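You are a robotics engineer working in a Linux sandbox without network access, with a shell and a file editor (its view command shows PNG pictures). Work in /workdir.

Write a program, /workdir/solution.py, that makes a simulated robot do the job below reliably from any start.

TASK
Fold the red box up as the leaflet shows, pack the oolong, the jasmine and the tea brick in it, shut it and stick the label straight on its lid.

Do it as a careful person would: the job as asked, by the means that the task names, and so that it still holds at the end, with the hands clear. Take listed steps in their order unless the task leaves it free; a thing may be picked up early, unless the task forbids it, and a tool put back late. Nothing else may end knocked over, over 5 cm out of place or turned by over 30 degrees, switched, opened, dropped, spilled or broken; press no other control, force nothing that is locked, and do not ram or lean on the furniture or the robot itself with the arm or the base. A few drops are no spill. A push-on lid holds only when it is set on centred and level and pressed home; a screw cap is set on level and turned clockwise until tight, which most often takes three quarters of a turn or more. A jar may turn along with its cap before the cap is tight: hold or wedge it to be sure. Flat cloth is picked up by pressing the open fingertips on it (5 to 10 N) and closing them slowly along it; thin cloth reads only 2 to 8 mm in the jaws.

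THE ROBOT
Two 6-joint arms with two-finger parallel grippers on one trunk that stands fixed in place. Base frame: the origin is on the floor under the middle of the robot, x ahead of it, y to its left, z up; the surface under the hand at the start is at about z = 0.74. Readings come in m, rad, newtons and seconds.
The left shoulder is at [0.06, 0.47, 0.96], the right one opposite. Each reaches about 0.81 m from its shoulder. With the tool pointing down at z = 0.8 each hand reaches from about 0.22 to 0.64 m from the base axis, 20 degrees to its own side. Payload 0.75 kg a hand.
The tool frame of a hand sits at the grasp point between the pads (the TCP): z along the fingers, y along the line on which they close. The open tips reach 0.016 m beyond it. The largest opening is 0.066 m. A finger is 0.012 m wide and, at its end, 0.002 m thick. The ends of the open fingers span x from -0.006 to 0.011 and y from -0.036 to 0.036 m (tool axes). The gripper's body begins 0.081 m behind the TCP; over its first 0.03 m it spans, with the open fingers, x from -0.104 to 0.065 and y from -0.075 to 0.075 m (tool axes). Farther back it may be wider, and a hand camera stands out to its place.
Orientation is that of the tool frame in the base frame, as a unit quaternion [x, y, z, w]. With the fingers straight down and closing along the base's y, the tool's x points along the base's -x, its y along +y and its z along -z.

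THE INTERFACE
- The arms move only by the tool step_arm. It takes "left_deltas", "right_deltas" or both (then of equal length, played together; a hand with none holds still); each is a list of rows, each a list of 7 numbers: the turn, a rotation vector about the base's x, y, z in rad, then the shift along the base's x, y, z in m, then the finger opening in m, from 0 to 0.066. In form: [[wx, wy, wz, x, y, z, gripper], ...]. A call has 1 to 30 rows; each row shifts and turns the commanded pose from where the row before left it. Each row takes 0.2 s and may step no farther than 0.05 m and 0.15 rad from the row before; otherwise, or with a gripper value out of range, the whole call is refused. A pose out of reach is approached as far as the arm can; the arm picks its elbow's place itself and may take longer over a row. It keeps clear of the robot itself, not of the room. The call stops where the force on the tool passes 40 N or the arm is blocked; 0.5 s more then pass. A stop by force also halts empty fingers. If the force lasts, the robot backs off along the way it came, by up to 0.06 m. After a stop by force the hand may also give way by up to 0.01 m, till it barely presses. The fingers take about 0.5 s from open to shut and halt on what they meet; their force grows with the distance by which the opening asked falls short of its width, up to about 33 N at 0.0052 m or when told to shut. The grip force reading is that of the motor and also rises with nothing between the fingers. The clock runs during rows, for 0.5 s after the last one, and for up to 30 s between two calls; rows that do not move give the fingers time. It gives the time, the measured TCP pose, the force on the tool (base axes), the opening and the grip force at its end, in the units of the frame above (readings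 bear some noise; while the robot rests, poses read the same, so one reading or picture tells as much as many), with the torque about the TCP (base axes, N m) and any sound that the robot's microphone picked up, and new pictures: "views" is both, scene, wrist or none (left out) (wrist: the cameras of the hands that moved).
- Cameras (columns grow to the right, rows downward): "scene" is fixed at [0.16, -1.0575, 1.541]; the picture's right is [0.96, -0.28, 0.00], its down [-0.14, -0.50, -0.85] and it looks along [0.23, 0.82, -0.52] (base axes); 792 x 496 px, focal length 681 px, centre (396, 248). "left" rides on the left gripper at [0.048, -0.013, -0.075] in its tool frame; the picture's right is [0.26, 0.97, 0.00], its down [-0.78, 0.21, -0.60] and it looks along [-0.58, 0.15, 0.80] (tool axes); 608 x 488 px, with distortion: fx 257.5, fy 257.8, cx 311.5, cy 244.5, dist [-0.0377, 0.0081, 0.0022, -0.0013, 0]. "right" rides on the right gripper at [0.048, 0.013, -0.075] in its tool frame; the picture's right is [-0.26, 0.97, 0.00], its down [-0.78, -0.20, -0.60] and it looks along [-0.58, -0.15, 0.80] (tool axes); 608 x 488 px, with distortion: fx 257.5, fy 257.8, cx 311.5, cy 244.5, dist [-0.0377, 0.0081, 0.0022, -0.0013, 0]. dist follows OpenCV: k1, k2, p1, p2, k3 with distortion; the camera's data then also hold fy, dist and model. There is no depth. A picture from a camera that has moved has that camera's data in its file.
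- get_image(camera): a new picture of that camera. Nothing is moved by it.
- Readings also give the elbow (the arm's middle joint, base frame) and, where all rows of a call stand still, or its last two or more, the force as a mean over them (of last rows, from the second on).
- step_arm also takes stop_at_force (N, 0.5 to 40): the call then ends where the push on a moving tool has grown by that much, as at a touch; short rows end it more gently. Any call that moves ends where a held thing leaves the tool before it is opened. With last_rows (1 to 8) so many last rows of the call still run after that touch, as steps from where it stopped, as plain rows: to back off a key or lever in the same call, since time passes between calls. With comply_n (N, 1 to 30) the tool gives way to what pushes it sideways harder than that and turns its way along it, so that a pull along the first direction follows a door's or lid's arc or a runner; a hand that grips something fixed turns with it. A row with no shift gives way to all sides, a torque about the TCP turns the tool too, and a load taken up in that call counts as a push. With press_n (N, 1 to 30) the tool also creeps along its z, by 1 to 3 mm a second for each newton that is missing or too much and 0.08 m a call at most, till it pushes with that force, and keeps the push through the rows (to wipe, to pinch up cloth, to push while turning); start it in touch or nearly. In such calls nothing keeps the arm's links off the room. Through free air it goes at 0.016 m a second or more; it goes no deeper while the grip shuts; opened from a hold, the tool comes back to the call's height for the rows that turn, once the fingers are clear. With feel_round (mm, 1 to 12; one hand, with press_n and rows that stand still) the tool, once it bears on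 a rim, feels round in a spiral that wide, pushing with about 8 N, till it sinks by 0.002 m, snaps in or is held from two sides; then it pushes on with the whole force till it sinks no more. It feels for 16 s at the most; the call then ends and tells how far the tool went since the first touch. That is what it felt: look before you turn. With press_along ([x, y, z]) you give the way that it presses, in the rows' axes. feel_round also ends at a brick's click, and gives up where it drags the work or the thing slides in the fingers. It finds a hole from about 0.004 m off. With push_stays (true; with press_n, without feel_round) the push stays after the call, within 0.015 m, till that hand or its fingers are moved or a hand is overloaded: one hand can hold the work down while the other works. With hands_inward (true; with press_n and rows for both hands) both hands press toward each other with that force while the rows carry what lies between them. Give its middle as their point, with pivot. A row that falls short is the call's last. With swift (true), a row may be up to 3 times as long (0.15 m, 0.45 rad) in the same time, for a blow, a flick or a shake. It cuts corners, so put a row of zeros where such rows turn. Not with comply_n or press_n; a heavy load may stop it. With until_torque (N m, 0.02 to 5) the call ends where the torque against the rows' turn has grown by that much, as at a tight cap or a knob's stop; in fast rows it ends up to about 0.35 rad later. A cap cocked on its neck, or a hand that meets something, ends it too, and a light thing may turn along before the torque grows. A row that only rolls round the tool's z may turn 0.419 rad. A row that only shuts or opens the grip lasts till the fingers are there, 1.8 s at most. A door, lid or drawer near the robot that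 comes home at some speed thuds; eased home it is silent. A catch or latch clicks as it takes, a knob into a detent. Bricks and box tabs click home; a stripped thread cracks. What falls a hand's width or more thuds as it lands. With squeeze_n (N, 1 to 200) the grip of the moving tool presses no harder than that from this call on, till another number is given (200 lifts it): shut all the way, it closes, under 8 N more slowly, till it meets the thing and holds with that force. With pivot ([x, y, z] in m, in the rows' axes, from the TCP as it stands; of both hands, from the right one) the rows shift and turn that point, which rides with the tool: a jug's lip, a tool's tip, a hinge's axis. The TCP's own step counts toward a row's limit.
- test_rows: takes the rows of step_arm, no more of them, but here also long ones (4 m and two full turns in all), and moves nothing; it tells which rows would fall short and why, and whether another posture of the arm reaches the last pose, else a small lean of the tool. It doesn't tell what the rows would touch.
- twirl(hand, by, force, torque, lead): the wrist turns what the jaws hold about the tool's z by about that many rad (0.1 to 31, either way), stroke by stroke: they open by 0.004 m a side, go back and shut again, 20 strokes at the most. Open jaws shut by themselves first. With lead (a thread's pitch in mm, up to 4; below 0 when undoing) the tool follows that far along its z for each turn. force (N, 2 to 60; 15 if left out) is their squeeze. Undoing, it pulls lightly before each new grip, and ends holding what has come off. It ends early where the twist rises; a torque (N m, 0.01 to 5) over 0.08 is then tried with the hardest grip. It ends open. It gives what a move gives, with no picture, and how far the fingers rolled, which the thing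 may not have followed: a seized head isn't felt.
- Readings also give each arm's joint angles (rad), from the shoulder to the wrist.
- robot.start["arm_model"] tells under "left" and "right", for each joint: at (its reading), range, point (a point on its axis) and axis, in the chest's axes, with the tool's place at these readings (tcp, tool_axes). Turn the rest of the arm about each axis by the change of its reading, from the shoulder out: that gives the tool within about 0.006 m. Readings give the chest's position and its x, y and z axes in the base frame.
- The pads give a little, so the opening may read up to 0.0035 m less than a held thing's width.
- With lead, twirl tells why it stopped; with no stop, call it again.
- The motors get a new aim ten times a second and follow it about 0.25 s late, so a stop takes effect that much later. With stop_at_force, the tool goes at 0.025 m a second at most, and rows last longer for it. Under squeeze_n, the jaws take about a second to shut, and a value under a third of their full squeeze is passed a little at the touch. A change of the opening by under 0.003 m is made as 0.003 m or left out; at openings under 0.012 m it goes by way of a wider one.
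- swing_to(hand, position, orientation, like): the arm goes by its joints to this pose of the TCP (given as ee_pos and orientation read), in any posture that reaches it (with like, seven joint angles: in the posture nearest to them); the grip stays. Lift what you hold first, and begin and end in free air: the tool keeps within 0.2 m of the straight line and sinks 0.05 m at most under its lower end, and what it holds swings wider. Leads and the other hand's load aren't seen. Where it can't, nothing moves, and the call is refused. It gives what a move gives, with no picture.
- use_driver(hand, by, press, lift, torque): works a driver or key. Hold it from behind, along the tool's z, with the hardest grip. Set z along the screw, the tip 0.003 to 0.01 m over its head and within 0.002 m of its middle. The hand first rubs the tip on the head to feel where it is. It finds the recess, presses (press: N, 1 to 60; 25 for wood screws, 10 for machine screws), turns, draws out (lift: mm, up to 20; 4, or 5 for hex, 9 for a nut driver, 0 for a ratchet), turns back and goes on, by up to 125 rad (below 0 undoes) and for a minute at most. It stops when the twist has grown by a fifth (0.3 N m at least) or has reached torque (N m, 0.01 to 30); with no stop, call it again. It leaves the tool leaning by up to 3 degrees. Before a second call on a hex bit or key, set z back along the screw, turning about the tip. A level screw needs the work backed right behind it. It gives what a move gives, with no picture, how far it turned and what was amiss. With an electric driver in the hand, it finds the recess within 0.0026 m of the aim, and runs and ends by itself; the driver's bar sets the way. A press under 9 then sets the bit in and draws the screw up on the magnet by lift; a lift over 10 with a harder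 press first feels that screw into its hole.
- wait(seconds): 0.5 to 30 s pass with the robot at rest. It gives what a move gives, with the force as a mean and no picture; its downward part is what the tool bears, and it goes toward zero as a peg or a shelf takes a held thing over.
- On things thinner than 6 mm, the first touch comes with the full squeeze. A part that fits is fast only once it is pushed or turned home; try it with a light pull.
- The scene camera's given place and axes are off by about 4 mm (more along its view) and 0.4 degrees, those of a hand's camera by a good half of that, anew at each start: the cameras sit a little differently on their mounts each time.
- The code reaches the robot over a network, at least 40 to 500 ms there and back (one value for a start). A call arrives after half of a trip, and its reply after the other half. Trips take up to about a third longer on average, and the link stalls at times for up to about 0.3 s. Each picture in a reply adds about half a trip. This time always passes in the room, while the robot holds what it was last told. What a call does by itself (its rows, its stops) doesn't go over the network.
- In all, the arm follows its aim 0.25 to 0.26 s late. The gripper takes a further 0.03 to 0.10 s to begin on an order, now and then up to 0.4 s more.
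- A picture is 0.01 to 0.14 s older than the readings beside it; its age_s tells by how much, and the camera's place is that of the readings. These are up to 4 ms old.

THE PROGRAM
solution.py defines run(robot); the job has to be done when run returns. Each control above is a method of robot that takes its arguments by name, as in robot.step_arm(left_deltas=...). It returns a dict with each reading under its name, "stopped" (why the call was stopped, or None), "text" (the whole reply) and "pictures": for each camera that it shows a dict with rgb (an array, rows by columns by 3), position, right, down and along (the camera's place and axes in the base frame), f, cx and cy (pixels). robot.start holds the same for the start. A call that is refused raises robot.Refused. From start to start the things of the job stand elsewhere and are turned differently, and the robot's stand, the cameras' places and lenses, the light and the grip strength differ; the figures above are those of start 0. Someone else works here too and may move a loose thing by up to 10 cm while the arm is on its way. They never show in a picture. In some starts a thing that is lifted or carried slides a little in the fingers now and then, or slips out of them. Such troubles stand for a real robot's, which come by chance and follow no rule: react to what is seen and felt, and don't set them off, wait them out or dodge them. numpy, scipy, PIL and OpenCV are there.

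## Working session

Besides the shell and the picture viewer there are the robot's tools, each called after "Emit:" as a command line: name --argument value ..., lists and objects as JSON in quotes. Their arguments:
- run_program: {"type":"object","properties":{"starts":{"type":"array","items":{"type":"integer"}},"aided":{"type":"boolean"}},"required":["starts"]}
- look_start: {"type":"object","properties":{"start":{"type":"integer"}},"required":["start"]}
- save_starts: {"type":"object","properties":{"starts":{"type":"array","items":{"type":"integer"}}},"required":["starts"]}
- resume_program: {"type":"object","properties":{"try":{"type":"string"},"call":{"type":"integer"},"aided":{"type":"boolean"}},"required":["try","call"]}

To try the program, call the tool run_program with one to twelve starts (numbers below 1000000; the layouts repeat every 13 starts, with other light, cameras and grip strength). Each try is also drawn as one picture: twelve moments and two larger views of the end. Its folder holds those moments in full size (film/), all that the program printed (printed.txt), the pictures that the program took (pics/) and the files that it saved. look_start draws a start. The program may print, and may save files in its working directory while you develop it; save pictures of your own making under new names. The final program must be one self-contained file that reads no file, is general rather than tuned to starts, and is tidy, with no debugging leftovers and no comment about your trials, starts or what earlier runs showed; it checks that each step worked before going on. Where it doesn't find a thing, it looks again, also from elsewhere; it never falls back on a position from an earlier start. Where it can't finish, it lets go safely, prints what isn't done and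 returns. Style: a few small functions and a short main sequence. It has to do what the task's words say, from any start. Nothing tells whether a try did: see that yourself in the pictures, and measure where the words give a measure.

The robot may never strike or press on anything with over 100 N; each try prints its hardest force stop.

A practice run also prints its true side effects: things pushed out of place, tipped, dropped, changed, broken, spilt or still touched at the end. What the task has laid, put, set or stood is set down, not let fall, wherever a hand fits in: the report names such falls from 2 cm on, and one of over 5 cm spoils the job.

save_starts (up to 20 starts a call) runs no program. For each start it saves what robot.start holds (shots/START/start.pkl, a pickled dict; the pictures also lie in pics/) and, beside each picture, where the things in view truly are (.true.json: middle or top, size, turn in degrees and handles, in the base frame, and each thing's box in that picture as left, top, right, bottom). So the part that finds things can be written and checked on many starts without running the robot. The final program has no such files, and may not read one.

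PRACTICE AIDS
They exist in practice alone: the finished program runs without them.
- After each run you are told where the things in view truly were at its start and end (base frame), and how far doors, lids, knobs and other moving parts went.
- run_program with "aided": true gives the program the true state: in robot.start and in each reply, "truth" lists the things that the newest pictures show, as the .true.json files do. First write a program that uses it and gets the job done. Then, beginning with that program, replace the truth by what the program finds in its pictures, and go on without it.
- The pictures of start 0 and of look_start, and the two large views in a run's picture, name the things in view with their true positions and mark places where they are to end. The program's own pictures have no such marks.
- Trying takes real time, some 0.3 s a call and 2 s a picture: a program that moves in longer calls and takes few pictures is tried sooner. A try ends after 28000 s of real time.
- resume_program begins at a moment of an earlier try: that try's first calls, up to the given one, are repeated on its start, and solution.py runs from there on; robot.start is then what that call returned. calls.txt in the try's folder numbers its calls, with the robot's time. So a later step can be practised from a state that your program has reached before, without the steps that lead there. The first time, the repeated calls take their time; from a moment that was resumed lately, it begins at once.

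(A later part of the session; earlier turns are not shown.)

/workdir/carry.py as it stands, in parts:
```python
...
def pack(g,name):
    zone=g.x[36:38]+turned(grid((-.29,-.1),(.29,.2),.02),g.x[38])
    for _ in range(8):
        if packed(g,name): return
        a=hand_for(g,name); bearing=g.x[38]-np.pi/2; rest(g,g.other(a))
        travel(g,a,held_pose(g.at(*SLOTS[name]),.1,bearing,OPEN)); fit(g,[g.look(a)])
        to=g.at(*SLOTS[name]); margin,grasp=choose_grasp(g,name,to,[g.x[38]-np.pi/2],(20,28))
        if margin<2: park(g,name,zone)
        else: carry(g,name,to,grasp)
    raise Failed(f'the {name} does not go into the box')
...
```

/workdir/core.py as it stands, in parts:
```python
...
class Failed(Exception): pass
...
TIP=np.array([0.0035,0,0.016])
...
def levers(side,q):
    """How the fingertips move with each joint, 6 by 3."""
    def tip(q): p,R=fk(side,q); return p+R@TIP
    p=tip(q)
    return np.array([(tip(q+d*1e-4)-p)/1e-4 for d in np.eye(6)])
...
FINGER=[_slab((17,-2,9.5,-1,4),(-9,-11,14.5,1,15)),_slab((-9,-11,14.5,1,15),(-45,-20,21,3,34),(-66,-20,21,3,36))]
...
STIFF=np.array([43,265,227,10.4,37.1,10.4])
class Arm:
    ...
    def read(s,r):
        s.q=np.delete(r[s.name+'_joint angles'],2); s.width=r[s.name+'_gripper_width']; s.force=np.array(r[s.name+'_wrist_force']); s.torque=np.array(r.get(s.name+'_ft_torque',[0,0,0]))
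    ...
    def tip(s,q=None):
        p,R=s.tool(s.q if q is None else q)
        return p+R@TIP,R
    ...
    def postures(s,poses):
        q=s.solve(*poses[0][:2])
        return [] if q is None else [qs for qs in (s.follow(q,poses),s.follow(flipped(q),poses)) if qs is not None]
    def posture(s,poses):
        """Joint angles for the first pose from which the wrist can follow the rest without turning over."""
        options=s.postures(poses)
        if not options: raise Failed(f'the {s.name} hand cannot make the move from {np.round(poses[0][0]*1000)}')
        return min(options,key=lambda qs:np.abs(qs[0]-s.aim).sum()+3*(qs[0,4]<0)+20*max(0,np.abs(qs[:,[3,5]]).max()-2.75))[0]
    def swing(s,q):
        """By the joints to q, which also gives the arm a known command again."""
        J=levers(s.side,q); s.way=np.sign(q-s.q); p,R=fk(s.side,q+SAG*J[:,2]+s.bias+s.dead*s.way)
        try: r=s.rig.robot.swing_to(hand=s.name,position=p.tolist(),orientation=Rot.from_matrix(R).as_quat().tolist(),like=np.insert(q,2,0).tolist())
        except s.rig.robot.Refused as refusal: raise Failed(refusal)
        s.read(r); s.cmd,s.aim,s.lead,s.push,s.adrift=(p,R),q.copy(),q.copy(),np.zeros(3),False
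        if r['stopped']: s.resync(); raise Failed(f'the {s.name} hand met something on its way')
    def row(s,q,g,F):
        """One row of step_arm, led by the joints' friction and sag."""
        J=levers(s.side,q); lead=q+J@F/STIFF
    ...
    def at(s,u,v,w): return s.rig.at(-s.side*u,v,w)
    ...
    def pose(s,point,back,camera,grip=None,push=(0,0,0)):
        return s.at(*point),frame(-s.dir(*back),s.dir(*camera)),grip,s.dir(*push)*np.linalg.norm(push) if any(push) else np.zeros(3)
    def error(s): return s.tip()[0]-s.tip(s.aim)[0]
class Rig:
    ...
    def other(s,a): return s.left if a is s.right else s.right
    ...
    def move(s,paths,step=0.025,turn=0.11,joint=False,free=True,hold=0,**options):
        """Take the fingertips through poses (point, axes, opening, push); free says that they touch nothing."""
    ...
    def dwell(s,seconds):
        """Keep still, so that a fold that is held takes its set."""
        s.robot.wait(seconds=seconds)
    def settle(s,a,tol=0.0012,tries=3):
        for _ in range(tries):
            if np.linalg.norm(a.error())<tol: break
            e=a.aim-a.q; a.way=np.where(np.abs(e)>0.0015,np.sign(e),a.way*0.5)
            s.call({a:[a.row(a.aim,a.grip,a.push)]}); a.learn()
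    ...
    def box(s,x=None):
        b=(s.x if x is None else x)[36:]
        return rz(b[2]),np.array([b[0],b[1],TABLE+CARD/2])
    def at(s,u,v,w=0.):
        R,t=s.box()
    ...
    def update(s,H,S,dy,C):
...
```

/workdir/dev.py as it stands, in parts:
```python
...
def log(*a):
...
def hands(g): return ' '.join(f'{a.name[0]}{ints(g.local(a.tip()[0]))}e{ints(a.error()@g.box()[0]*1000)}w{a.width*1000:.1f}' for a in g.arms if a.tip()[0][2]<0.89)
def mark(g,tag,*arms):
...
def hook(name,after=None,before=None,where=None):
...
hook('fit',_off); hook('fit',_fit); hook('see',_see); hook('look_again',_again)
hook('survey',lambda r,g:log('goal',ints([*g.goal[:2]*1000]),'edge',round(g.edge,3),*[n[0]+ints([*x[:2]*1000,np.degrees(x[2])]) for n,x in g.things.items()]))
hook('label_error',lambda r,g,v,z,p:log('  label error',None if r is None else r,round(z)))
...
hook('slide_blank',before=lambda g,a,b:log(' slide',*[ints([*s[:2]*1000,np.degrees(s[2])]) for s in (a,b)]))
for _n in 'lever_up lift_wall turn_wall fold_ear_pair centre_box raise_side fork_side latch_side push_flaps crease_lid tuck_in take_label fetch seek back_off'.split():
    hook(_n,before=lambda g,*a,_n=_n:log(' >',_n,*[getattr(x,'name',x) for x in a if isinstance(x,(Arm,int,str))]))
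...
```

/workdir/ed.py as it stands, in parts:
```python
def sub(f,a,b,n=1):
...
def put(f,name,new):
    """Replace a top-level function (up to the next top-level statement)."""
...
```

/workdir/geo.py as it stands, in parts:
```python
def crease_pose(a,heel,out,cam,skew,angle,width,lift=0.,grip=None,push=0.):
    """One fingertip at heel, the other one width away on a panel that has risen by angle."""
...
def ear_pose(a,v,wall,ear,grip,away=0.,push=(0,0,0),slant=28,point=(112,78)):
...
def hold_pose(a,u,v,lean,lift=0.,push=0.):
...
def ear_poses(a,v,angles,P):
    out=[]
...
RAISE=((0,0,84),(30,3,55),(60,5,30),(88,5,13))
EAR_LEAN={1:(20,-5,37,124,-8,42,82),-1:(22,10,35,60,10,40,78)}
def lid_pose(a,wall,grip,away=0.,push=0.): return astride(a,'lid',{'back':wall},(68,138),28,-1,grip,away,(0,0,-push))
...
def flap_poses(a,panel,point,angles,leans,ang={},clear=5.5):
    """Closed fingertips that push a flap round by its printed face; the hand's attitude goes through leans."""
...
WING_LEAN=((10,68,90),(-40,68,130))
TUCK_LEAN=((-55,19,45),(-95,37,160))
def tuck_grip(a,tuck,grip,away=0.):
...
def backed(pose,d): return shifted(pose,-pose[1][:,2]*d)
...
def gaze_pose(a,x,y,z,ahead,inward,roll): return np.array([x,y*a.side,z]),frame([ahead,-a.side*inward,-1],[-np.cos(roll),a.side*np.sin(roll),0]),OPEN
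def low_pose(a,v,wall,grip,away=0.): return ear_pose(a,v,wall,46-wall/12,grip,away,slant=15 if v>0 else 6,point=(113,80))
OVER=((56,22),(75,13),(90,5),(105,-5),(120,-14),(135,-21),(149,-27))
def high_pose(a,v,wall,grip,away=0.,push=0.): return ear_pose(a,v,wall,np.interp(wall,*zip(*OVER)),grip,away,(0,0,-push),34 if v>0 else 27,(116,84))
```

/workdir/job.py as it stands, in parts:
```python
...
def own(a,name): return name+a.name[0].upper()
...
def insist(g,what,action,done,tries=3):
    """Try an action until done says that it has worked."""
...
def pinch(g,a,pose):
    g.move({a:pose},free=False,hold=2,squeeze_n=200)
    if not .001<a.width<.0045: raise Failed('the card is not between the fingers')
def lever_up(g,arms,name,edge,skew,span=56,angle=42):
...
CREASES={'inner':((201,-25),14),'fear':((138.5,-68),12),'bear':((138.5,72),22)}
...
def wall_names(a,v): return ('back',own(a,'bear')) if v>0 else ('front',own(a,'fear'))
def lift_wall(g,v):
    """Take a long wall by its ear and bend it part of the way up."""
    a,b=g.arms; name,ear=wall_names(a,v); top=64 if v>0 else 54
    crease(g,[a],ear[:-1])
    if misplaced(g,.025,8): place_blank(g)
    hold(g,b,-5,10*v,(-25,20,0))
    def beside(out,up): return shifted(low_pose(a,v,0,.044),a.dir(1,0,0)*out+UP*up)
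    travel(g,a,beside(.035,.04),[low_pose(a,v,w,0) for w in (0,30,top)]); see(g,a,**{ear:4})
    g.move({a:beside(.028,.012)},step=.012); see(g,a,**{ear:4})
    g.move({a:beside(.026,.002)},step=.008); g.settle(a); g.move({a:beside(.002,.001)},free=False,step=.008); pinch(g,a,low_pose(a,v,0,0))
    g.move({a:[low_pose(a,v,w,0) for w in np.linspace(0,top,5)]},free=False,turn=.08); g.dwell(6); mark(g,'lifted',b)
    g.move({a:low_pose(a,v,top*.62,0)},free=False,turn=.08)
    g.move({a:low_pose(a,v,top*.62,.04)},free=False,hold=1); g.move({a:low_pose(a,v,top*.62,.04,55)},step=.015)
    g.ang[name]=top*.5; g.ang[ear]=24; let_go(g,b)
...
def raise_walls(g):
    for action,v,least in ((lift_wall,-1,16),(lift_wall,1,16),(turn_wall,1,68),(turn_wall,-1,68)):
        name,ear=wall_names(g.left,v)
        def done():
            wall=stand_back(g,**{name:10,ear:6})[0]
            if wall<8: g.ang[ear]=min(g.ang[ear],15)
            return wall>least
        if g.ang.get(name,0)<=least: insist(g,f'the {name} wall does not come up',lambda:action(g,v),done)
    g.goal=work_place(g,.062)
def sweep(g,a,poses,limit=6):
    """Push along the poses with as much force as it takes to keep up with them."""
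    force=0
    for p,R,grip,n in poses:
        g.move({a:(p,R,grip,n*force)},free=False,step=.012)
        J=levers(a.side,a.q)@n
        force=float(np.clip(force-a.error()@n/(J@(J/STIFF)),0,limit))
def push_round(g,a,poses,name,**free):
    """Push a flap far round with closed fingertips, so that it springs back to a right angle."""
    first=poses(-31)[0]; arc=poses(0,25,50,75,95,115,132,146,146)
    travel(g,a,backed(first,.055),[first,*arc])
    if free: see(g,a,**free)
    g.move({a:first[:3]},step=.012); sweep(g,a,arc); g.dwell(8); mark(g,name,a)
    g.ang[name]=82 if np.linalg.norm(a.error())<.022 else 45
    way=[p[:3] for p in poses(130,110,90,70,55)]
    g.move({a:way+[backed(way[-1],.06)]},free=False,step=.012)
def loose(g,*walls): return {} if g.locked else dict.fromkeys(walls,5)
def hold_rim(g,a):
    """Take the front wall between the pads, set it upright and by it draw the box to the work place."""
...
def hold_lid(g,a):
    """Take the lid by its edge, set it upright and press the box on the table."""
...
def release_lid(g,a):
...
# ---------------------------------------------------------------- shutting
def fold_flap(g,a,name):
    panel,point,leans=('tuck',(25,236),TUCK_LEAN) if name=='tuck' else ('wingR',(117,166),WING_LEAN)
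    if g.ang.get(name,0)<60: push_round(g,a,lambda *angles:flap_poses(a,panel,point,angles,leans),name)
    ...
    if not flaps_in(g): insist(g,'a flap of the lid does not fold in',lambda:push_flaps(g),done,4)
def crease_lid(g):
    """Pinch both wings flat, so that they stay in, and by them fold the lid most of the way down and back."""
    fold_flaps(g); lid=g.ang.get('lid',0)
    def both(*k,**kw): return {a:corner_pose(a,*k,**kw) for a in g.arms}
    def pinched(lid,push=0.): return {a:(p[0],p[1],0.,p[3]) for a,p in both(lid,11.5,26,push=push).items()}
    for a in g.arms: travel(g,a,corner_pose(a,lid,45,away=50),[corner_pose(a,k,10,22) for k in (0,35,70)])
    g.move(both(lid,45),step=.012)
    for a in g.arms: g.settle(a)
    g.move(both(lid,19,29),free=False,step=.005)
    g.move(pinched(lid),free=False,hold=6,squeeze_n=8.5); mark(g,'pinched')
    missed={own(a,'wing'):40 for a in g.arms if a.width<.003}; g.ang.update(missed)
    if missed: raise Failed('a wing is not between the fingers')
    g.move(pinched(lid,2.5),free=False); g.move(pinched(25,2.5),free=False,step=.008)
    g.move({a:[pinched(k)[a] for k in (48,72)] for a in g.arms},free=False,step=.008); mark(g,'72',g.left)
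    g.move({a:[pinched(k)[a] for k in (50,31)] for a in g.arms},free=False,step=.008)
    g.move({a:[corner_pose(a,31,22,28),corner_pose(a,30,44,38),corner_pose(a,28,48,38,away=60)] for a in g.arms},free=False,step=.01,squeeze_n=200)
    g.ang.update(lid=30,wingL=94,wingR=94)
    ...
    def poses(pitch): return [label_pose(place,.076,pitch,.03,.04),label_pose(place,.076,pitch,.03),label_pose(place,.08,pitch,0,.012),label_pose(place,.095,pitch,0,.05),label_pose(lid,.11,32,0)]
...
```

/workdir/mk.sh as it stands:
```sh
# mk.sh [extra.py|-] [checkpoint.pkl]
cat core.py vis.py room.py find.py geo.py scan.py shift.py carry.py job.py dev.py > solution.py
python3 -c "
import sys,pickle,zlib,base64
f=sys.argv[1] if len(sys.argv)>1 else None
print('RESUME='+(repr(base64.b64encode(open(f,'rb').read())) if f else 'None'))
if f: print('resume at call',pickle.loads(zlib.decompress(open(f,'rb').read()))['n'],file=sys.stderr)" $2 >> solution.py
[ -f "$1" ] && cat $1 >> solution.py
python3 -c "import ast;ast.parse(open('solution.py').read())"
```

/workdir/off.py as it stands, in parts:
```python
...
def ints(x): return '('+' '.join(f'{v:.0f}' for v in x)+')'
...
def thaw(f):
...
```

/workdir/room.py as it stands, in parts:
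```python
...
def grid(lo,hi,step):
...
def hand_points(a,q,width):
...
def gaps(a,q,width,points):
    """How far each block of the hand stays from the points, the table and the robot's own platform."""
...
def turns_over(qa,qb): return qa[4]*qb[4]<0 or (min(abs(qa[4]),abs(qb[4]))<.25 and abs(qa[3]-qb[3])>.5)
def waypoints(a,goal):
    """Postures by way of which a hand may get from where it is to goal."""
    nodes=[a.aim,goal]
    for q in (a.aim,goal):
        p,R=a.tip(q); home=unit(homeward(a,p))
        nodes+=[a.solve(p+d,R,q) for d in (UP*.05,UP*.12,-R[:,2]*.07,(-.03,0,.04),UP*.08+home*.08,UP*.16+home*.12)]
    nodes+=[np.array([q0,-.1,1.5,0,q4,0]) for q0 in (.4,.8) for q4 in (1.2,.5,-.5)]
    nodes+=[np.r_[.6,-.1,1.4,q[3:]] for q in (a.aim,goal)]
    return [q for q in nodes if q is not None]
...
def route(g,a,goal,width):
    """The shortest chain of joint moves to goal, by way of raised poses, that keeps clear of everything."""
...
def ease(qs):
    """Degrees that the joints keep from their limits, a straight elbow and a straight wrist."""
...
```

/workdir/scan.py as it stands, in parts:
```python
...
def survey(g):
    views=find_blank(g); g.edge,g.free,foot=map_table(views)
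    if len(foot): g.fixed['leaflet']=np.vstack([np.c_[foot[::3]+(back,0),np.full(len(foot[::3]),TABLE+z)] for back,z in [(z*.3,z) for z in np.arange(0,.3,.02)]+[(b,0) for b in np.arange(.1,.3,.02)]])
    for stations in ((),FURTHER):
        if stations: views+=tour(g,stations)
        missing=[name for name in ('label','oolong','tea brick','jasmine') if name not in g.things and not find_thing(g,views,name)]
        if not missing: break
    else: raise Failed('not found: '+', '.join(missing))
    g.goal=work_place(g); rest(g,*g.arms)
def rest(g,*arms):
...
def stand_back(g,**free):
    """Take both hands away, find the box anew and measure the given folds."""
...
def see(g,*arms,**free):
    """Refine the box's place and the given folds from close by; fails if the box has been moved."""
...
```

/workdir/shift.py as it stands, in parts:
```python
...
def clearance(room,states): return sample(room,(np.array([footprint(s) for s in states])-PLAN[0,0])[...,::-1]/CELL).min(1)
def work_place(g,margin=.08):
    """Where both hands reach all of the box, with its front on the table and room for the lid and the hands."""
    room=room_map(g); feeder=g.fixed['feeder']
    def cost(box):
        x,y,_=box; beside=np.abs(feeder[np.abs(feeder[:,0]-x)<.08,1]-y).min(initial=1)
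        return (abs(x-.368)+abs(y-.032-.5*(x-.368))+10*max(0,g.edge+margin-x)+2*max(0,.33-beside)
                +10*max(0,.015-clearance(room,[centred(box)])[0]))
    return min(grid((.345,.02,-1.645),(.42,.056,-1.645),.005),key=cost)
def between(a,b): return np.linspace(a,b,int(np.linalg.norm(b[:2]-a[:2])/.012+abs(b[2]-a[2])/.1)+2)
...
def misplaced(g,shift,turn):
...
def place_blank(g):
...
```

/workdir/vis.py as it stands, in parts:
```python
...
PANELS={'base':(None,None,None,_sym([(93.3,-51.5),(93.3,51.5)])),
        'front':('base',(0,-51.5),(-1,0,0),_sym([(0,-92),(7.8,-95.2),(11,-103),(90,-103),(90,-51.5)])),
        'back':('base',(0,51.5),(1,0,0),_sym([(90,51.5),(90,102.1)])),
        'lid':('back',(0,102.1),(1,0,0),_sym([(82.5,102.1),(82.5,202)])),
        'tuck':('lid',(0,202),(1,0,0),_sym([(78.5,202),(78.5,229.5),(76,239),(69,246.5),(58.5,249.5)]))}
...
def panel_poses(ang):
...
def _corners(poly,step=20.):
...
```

View /workdir/v/a.png

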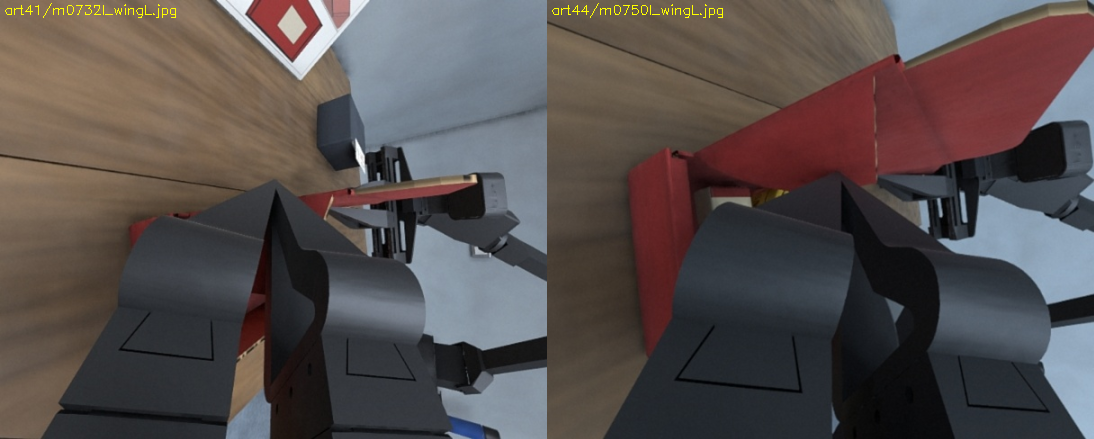

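```bash
cd /workdir && grep -h '\* wingR' runs/09[0-7]_*/log.txt | sed 's/.*\* //; s/ \(back\|front\|[bf]ear.\|top.\|inner.\|outer.\)=[0-9]*//g' | cut -c1-170; echo;  grep -h '\* wingL' runs/09[0-4]_*/log.txt runs/085*/log.txt | sed 's/.*\* //; s/ \(back\|front\|[bf]ear.\|top.\|inner.\|outer.\)=[0-9]*//g' | cut -c1-170; grep -n "wing\|tuck" vis.py | cut -c1-220; cat chk.py | head -30
```

```text
wingR tuck=75 wingL=80 wingR=156 box(357 23 -94) err(2 1 2) r(54 27 118)e(-5 -2 2)w0.0
wingR tuck=76 wingL=87 wingR=153 box(372 18 -92) err(-1 2 1) r(56 27 117)e(-2 -1 1)w0.0
wingR tuck=75 wingL=42 wingR=149 box(368 19 -96) err(1 1 1) r(57 28 117)e(-2 -1 1)w0.0
wingR tuck=77 wingL=86 wingR=144 box(369 57 -95) err(5 -3 1) r(58 30 118)e(1 2 2)w0.0
wingR tuck=77 wingL=42 wingR=146 box(376 23 -93) err(4 1 1) r(57 29 116)e(0 1 0)w0.0
wingR tuck=76 wingL=85 wingR=146 box(376 28 -96) err(-2 1 1) r(54 26 117)e(-3 -2 1)w0.0
wingR tuck=76 wingL=83 wingR=148 box(397 47 -95) err(-1 -5 0) r(56 27 116)e(-1 -0 1)w0.0
wingR tuck=76 wingR=149 box(367 37 -97) err(3 2 1) r(56 28 114)e(-1 0 -2)w0.0
wingR tuck=76 wingR=149 box(375 35 -93) err(3 -2 0) r(54 26 118)e(-3 -2 2)w0.0

wingL wingL=136 box(355 25 -93) err(2 2 1) l(-60 31 118)e(-1 2 2)w0.0 r(70 52 87)e(2 0 -1)w2.1
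wingL wingL=147 box(371 20 -92) err(-2 1 1) l(-57 29 119)e(1 0 3)w0.0 r(70 50 86)e(2 -2 -2)w2.0
wingL lid=4 wingL=73 box(361 8 -88) err(5 11 -6) tilt3 l(-80 51 121)e(-21 22 6)w0.0 r(75 57 89)e(7 6 1)w2.3
wingL wingL=146 box(366 22 -93) err(-0 -1 -0) l(-58 29 117)e(1 0 1)w0.0 r(69 53 88)e(1 1 1)w2.1
wingL wingL=147 box(372 27 -96) err(-0 6 -0) l(-56 29 118)e(2 -0 2)w0.0 r(69 51 86)e(1 -1 -1)w1.8
11:       'wing':('lid',82.5,[(82.5,105),(94,109.5),(108,121.5),(118,135),(126,150),(126,184),(82.5,198)])}
16:        'tuck':('lid',(0,202),(1,0,0),_sym([(78.5,202),(78.5,229.5),(76,239),(69,246.5),(58.5,249.5)]))}
exec(open('/workdir/off.py').read())
def rig(cx=.373,cy=.029,yaw=-93.4,**ang):
    g=Rig(Fake); g.x[36:]=cx,cy,np.radians(yaw); g.ang=dict(ang); g.goal=np.array([.373,.029,-1.63]); return g
```

```bash
cd /workdir && cat > t.py <<'E'
exec(open('/workdir/off.py').read())
for k in (44,49,40,46):
  g=thaw(f'runs/097_start{k}/ck_5.pkl'); print(k,g.x[36:]*[1000,1000,57.3],np.degrees(g.x[15:21]))
  for a in g.arms:
    P=lambda *t:ear_poses(a,-1,t,EAR_LEAN[-1]); first=P(-31)[0]; poses=[backed(first,.055),first,*P(0,25,50,75,95,115,132,146)]
    for qs in a.postures(poses):
        d=np.array([gaps(a,q,0,np.zeros((0,3))) for q in qs])*1000
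        print(' ',a.name,round(ease(qs)),d[:,:4].min(0).round(),d[:4,2].round(),*[ints(np.degrees(q)) for q in qs[[0,3,-1]]])
E
python3 t.py; grep -A3 'from push_round' runs/097_start44/log.txt | cut -c1-200;  grep -h -A8 'from push_round' runs/097_start44/log.txt | tail -4 | cut -c1-200
```

```text
44 [375.7  35.2 -93.6] [-0.   0.1 -0.2  0.2  1.8  2.5]
  left 25 [47. 60. 39. 60.] [53. 44. 41. 39.] (29 18 126 -119 -41 -2) (35 27 123 -109 -35 -9) (35 35 109 -109 -40 -23)
  right 18 [47. 60. 19. 60.] [46. 38. 23. 19.] (45 20 122 -116 -28 11) (49 30 118 -106 -28 3) (46 38 103 -108 -33 -12)
49 [374.   34.9 -93.6] [ 0.4  0.3  0.  -1.9 -1.   1.1]
  left 25 [47. 60. 37. 60.] [53. 42. 40. 37.] (30 17 127 -121 -40 -1) (35 26 125 -111 -35 -8) (36 34 111 -111 -40 -23)
  right 15 [47. 60. 17. 60.] [57. 38. 23. 17.] (44 21 121 -114 -31 12) (48 30 117 -104 -25 4) (46 38 102 -106 -30 -11)
40 [376.4  58.2 -94. ] [-0.7  0.1 -0.2  0.8 -0.5 -1. ]
  left 24 [47. 60. 41. 60.] [53. 46. 43. 41.] (27 17 128 -125 -39 1) (33 26 126 -115 -34 -7) (34 34 112 -115 -39 -21)
  right 15 [47. 60. 18. 60.] [55. 38. 23. 18.] (48 23 117 -119 -30 20) (52 33 112 -111 -25 14) (49 41 97 -113 -30 -2)
46 [372.3  36.5 -93.6] [ 0.1  0.3 -0.2 -0.6 -1.4  2.3]
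  left 24 [47. 60. 36. 60.] [53. 41. 38. 36.] (30 17 127 -118 -39 -2) (35 26 125 -107 -34 -9) (36 34 111 -108 -39 -23)
  right 15 [47. 60. 15. 60.] [58. 38. 23. 15.] (45 21 121 -116 -31 12) (49 30 117 -106 -25 4) (47 38 102 -108 -30 -11)
437 FAILED in move from push_round : stopped in row 5 (right hand): the force on the tool passed its limit at 46 N (the reading l(-63 -48 38)e(0 0 0)w2.2 r(121 -61 40)e(0 0 0)w0.0
437  > back_off left
439  > back_off right
447   fit 0.93 bearR=82/nan fearR=-1/-7 back=81/nan front=93/nan box(378 44 -95) err(3 0 1)
449   see 0.93 l front=91/85 box(378 44 -95) err(-3 0 -0)
456  * rim  l(-56 -52 37)e(-1 -1 -1)w2.2
471  * fearR back=77 bearR=87 fearR=153 innerR=20 box(371 35 -94) err(3 -2 -1) l(-55 -58 37)e(-1 -1 -1)w2.2 r(64 -35 22)e(-2 1 0)w0.0
479   fit 0.93 bearR=83/87 fearR=82/91 back=80/nan front=91/nan box(373 34 -94) err(3 1 0)
```

```bash
cd /workdir && sed -n 5,20p vis.py | cut -c1-200; cat > t.py <<'E'
exec(open('/workdir/off.py').read())
g=thaw('runs/097_start49/ck_5.pkl'); g.x[36:]=.366,.039,np.radians(-95)
from scipy.spatial import ConvexHull
def depth(a,pose,P):
    p,R=pose[:2]; L=(P-(p-R@TIP))@R; out=[]
    for k in (1,-1):
        for part in FINGER:
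            H=ConvexHull(part*[1,k,1]).equations; out.append((L@H[:,:3].T+H[:,3]).max(1).min())
    return min(out)*1000
for a in g.arms:
  for v in (-1,1):
    wall,ear=wall_names(a,v); R,t=panel_poses({'front':90,'back':80,ear:-9})[ear]; Rb,tb=g.box()
    P=(_corners(PANELS[ear][3],1.)@R[:,:2].T+t)@Rb.T+tb
    for lean,t0 in ((EAR_LEAN[v],-31),(EAR_LEAN[v],-40),(EAR_LEAN[v],-48),((27,*EAR_LEAN[v][1:]),-40),((27,*EAR_LEAN[v][1:]),-48)):
        first=ear_poses(a,v,[t0],lean)[0]; poses=[backed(first,.055),first,*ear_poses(a,v,(0,25,50,75,95,115,132,146),lean)]
        qs=max(a.postures(poses),key=ease); d=np.array([gaps(a,q,0,np.zeros((0,3))) for q in qs])*1000
        print(a.name,v,lean[0],t0,'finger',[round(depth(a,backed(first,k),P)) for k in (0,.01,.02,.03)],'platform',d[:,2].min().round(),'ease',round(ease(qs)))
E
python3 t.py
```

```text
def _flip(poly): return [(u,-v) for u,v in poly][::-1]
_EAR=[(90,54.5),(135,54.5),(138.5,58),(138.5,85),(114,100),(90,101)]
_SIDE={'outer':('base',93.3,[(93.3,-52.7),(144.3,-52.7),(144.3,52.7),(93.3,52.7)]),
       'top':('outer',144.3,[(144.3,-49.7),(151,-49.5),(151,49.5),(144.3,49.7)]),
       'inner':('top',151,[(151,-49.5),(201,-46.5),(201,46.5),(151,49.5)]),
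       'bear':('back',90,_EAR),'fear':('front',90,_flip(_EAR)),
       'wing':('lid',82.5,[(82.5,105),(94,109.5),(108,121.5),(118,135),(126,150),(126,184),(82.5,198)])}
PANELS={'base':(None,None,None,_sym([(93.3,-51.5),(93.3,51.5)])),
        'front':('base',(0,-51.5),(-1,0,0),_sym([(0,-92),(7.8,-95.2),(11,-103),(90,-103),(90,-51.5)])),
        'back':('base',(0,51.5),(1,0,0),_sym([(90,51.5),(90,102.1)])),
        'lid':('back',(0,102.1),(1,0,0),_sym([(82.5,102.1),(82.5,202)])),
        'tuck':('lid',(0,202),(1,0,0),_sym([(78.5,202),(78.5,229.5),(76,239),(69,246.5),(58.5,249.5)]))}
for _n,(_p,_u,_poly) in _SIDE.items():
    for _s,_k in ((1,'R'),(-1,'L')):
        PANELS[_n+_k]=(_p+_k if _p in _SIDE else _p,(_s*_u,0),(0,-_s,0),_poly if _s>0 else _mirror(_poly))
def panel_poses(ang):
left -1 22 -31 finger [1, 4, 6, 8] platform 34.0 ease 26
left -1 22 -40 finger [4, 6, 9, 11] platform 30.0 ease 25
left -1 22 -48 finger [6, 8, 10, 13] platform 26.0 ease 25
left -1 27 -40 finger [6, 8, 10, 13] platform 30.0 ease 25
left -1 27 -48 finger [9, 11, 12, 14] platform 26.0 ease 25
left 1 20 -31 finger [-2, -2, 1, 5] platform 53.0 ease 23
left 1 20 -40 finger [-1, -1, 3, 6] platform 53.0 ease 23
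left 1 20 -48 finger [-3, 0, 4, 7] platform 53.0 ease 23
left 1 27 -40 finger [-2, 2, 5, 9] platform 60.0 ease 23
left 1 27 -48 finger [-1, 3, 6, 10] platform 60.0 ease 23
right -1 22 -31 finger [1, 4, 6, 8] platform 8.0 ease 13
right -1 22 -40 finger [4, 6, 9, 11] platform 8.0 ease 13
right -1 22 -48 finger [6, 8, 10, 13] platform 8.0 ease 13
right -1 27 -40 finger [6, 8, 10, 13] platform 13.0 ease 13
right -1 27 -48 finger [9, 11, 12, 14] platform 13.0 ease 13
right 1 20 -31 finger [-2, -2, 1, 5] platform 53.0 ease 9
right 1 20 -40 finger [-1, -1, 3, 6] platform 53.0 ease 9
right 1 20 -48 finger [-3, 0, 4, 7] platform 53.0 ease 9
right 1 27 -40 finger [-2, 2, 5, 9] platform 60.0 ease 9
right 1 27 -48 finger [-1, 3, 6, 10] platform 60.0 ease 9
```

```bash
cd /workdir && cat > t.py <<'E'
exec(open('/workdir/off.py').read())
import glob
for f in sorted(glob.glob('runs/09[67]_*/ck_3.pkl')):
    g=thaw(f); print(f[5:16],ints((g.x[36:]-g.goal)*[1000,1000,57.3]),ints(g.goal[:2]*1000),end='; ')
print()
L,R=g.arms; none=np.zeros((0,3))
def m(a,poses,w):
    ps=a.postures(poses)
    if not ps: return 'none'
    qs=max(ps,key=ease); d=np.array([gaps(a,q,w,none) for q in qs])*1000
    return f'{ease(qs):.0f}/{d[:,:4].min():.0f}'
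for x in (.36,.38):
 for yaw in (-91,-94,-97,-100,-103):
    g.x[36:]=x,.03,np.radians(yaw); out=[]
    for a,name in ((L,'inner'),(R,'inner'),(L,'fear'),(L,'bear')):
        edge,skew=CREASES[name]; heel=np.array(edge)-(56,0)
        out.append(a.name[0]+name+' '+m(a,[crease_pose(a,heel,(1,0,0),(0,-1,0),skew,t,60) for t in (-3,42)],.06))
    for v,top in ((-1,54),(1,64)):
        out.append(f'low{v} '+m(L,[low_pose(L,v,w,0) for w in (0,30,top)],.04)); out.append(f'high{v} '+m(L,[high_pose(L,v,w,0) for w,_ in OVER],.0))
    out.append('hold '+m(R,[hold_pose(R,-5,-10,(-25,20,0))],0)+' '+m(R,[hold_pose(R,0,-5,(-40,19,128))],0))
    print(x,yaw,*out)
E
python3 t.py
```

```text
097_start39 (4 -7 -2) (368 34); 097_start40 (8 4 -1) (368 56); 097_start41 (7 -5 -1) (368 34); 097_start42 (4 -9 1) (364 29); 097_start43 (1 -17 -2) (368 34); 097_start44 (11 -6 -1) (368 34); 097_start45 (2 -11 0) (406 52); 097_start46 (6 -2 -2) (368 34); 097_start47 (3 4 -2) (368 34); 097_start49 (10 -15 3) (368 34); 
0.36 -91 linner 12/40 rinner 20/40 lfear 18/34 lbear 12/35 low-1 23/-13 high-1 39/18 low1 22/28 high1 27/26 hold 27/60 28/43
0.36 -94 linner 12/40 rinner 19/40 lfear 17/36 lbear 12/35 low-1 24/-1 high-1 40/18 low1 24/28 high1 28/26 hold 27/60 29/41
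0.36 -97 linner 11/40 rinner 19/40 lfear 16/37 lbear 13/35 low-1 25/9 high-1 42/18 low1 23/28 high1 29/26 hold 27/60 29/39
0.36 -100 linner 11/40 rinner 18/40 lfear 16/40 lbear 13/35 low-1 26/15 high-1 42/18 low1 19/28 high1 30/26 hold 28/60 29/37
0.36 -103 linner 12/40 rinner 17/36 lfear 15/41 lbear 14/35 low-1 28/15 high-1 40/18 low1 15/28 high1 31/26 hold 28/60 28/36
0.38 -91 linner 13/40 rinner 18/40 lfear 19/41 lbear 8/35 low-1 23/7 high-1 39/18 low1 22/28 high1 27/26 hold 27/60 27/60
0.38 -94 linner 13/40 rinner 17/40 lfear 18/41 lbear 8/35 low-1 24/15 high-1 41/18 low1 22/28 high1 27/26 hold 26/60 27/60
0.38 -97 linner 13/40 rinner 16/40 lfear 17/41 lbear 9/35 low-1 25/15 high-1 42/18 low1 18/28 high1 28/26 hold 26/60 26/59
0.38 -100 linner 13/40 rinner 15/40 lfear 17/41 lbear 9/35 low-1 27/15 high-1 39/18 low1 14/28 high1 30/26 hold 26/60 26/57
0.38 -103 linner 13/40 rinner 14/40 lfear 17/41 lbear 10/35 low-1 27/15 high-1 37/18 low1 9/28 high1 29/26 hold 26/60 25/56
```

```bash
cd /workdir && cat > t.py <<'E'
exec(open('/workdir/ed.py').read())
sub('carry.py',"[g.x[38]-np.pi/2],(20,28))","[g.x[38]-np.pi/2],(20,25))")
sub('job.py',"g.move({a:beside(.026,.002)},step=.008); g.settle(a); g.move({a:beside(.002,.001)},free=False,step=.008)","g.move({a:beside(.026,.005)},step=.008); g.settle(a); g.move({a:beside(.002,.005)},free=False,step=.005)")
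sub('job.py',"top=64 if v>0 else 54","top=64 if v>0 else 53")
sub('job.py',"if misplaced(g,.025,8): place_blank(g)","if misplaced(g,.025,8 if v>0 else 5): place_blank(g)")
sub('job.py',".001<a.width<.0045",".001<a.width<.006")
sub('job.py',"if wall<8: g.ang[ear]=min(g.ang[ear],15)","if wall<8 and g.ang[ear]<21: g.ang[ear]=0")
sub('job.py',"g.goal=work_place(g,.062)","g.goal=work_place(g,.062,-1.645)")
sub('scan.py',"g.goal=work_place(g);","g.goal=work_place(g,.08,-1.7);")
sub('shift.py',"def work_place(g,margin=.08):","def work_place(g,margin,turn):")
sub('shift.py',"grid((.345,.02,-1.645),(.42,.056,-1.645),.005)","grid((.345,.02,turn),(.42,.056,turn),.005)")
put('geo.py','low_pose','''def low_pose(a,v,wall,grip,away=0.):
    """The first grip on an ear; in front the hand slants no more than keeps its back off the robot's platform."""
    slant=15 if v>0 else np.interp(a.at(230,-171,0)[0],(.175,.186),(0,6))
    return ear_pose(a,v,wall,46-wall/12,grip,away,slant=slant,point=(113,80))
''')
sub('geo.py',"EAR_LEAN={1:(20,-5,37,124,-8,42,82),-1:(22,10,35,60,10,40,78)}","EAR_LEAN={1:(22,-5,37,124,-8,42,82),-1:(26,10,35,60,10,40,78)}")
put('job.py','sweep','''def sweep(g,a,poses,limit=6):
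    """Push along the poses with as much force as it takes to keep up with them."""
    force=0
    for p,R,grip,n in poses:
        for _ in range(3):
            g.move({a:(p,R,grip,n*force)},free=False,step=.012)
            J=levers(a.side,a.q)@n; lag=-a.error()@n
            force=float(np.clip(force+lag/(J@(J/STIFF)),0,limit))
            if lag<.005: break
''')
put('job.py','push_round','''def push_round(g,a,poses,name,**free):
    """Push a flap far round with closed fingertips, so that it springs back to a right angle."""
    def path(): return poses(-40,0,25,50,75,95,115,132,146,146)
    travel(g,a,backed(path()[0],.055),path())
    if free: see(g,a,**free)
    first,*arc=path()
    g.move({a:first[:3]},step=.009); sweep(g,a,arc); g.dwell(8); mark(g,name,a)
    g.ang[name]=82 if np.linalg.norm(a.error())<.022 else 45
    way=[p[:3] for p in poses(130,110,90,70,55)]
    g.move({a:way+[backed(way[-1],.06)]},free=False,step=.012)
''')
s=open('job.py').read(); i=s.index('def fold_flap('); j=s.index('def crease_lid(')
s=s[:i]+'''def hold_tuck(g,a):
    travel(g,a,tuck_grip(a,g.ang['tuck'],.05,55),[tuck_grip(a,80,0)]); see(g,a,tuck=8); tuck=g.ang['tuck']
    g.move({a:tuck_grip(a,tuck,.05)},step=.012); g.settle(a); pinch(g,a,tuck_grip(a,tuck,0))
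def release_tuck(g,a):
    tuck=g.ang['tuck']; g.move({a:[tuck_grip(a,tuck,.05)]*2},free=False); g.move({a:tuck_grip(a,tuck,.05,60)})
def push_tuck(g):
    L,R=g.arms; hold_lid(g,R)
    push_round(g,L,lambda *angles:flap_poses(L,'tuck',(25,236),angles,TUCK_LEAN),'tuck'); release_lid(g,R)
def push_wing(g,a):
    b=g.other(a); centre_lid=None; hold_tuck(g,b)
    push_round(g,a,lambda *angles:flap_poses(a,'wingR',(117,166),angles,WING_LEAN),own(a,'wing')); rest(g,a); release_tuck(g,b)
def fold_flaps(g):
    """The tuck flap first, since the lid is then held by it for the wings."""
    pushes={'tuck':lambda:push_tuck(g),'wingL':lambda:push_wing(g,g.left),'wingR':lambda:push_wing(g,g.right)}
    for name,push in pushes.items():
        def done(): stand_back(g,tuck=12,lid=6); return g.ang.get(name,0)>=60
        if g.ang.get(name,0)<60: insist(g,'a flap of the lid does not fold in',push,done)
'''.replace(' centre_lid=None;','')+s[j:]
open('job.py','w').write(s)
sub('dev.py',"push_flaps","push_tuck push_wing")
put('room.py','travel','''def go_to(g,a,goal,width):
    """Follow the route to a posture; returns False if the robot refuses a swing on it."""
    way=[]
    def run():
        if way: g.move({a:[(*a.tip(q),width,np.zeros(3),q) for q in way]},step=.045,turn=.14,joint=True)
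        way.clear()
    for q in route(g,a,goal,width):
        if a.adrift or turns_over(way[-1] if way else a.aim,q):
            run()
            if not a.swing(q): return False
        else: way.append(q)
    if not way and abs(a.grip-width)>.002: way.append(goal)
    run()
    return True
def travel(g,a,pose,then=()):
    """Through free air to a pose, in a posture from which the hand can go on to the poses in then."""
    goal=a.posture([pose,*then]); width=a.grip if pose[2] is None else pose[2]
    if not go_to(g,a,goal,width):
        a.adrift=False
        if not all(go_to(g,a,q,width) for q in (aloof(a.aim),aloof(goal),goal)): raise Failed(f'the {a.name} arm finds no way round')
    if np.linalg.norm(a.error())>.01: a.swing(goal)
''')
sub('room.py',"def waypoints(a,goal):",'''def aloof(q):
    """The posture with the same wrist angles, but high up by the arm's own shoulder."""
    return np.r_[.6,-.1,1.4,q[3:]]
def waypoints(a,goal):''')
sub('room.py',"nodes+=[np.r_[.6,-.1,1.4,q[3:]] for q in (a.aim,goal)]","nodes+=[aloof(a.aim),aloof(goal)]")
sub('core.py','"""By the joints to q, which also gives the arm a known command again."""','"""By the joints to q, which also gives the arm a known command again. Returns False if that is refused."""')
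sub('core.py',"except s.rig.robot.Refused as refusal: raise Failed(refusal)","except s.rig.robot.Refused: return False")
sub('core.py',"raise Failed(f'the {s.name} hand met something on its way')\n","raise Failed(f'the {s.name} hand met something on its way')\n        return True\n")
sub('dev.py',"hook('survey',lambda","_swing=Arm.swing\ndef _sw(a,q):\n    r=_swing(a,q)\n    if not r: log('FAILED swing refused',a.name,hands(a.rig))\n    return r\nArm.swing=_sw\nhook('survey',lambda")
E
python3 t.py && cat > t.py <<'E'
exec(open('/workdir/off.py').read())
g=thaw('runs/097_start41/ck_7.pkl'); g.ang.update(tuck=77)
for box in ((.368,.032,-94),(.406,.052,-94),(.36,.056,-90),(.38,.02,-98)):
  g.x[36:]=box[0],box[1],np.radians(box[2])
  for a in g.arms:
    b=g.other(a); out=[]
    hold=[tuck_grip(b,77,.05,55),tuck_grip(b,77,0)]; qs=max(b.postures(hold),key=ease); b.q=qs[-1]; b.width=.002
    out.append(f'hold {b.name} ease {ease(qs):.0f}')
    P=flap_poses(a,'wingR',(117,166),(-40,0,25,50,75,95,115,132,146),WING_LEAN); qs=max(a.postures([backed(P[0],.055),*P]),key=ease)
    out.append(f'push ease {ease(qs):.0f} hands {min(gaps(a,q,0,hand_points(b,b.q,b.width)).min() for q in qs)*1000:.0f} fixed {min(gaps(a,q,0,np.vstack([g.fixed["leaflet"],g.fixed["feeder"]])).min() for q in qs)*1000:.0f}')
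    print(box,*out)
  P=flap_poses(g.left,'tuck',(25,236),(-40,0,25,50,75,95,115,132,146),TUCK_LEAN); qs=max(g.left.postures([backed(P[0],.055),*P]),key=ease); print('  tuck',round(ease(qs)))
E
python3 t.py
```

```text
(0.368, 0.032, -94) hold right ease 38 push ease 34 hands 54 fixed 54
(0.368, 0.032, -94) hold left ease 35 push ease 26 hands 35 fixed 35
  tuck 30
(0.406, 0.052, -94) hold right ease 34 push ease 32 hands 60 fixed 60
(0.406, 0.052, -94) hold left ease 32 push ease 21 hands 60 fixed 60
  tuck 26
(0.36, 0.056, -90) hold right ease 35 push ease 37 hands 36 fixed 36
(0.36, 0.056, -90) hold left ease 39 push ease 24 hands 36 fixed 36
  tuck 37
(0.38, 0.02, -98) hold right ease 40 push ease 32 hands 60 fixed 60
(0.38, 0.02, -98) hold left ease 31 push ease 28 hands 38 fixed 38
  tuck 22
```

```bash
cd /workdir && sh mk.sh
```

```text
(no output)
```

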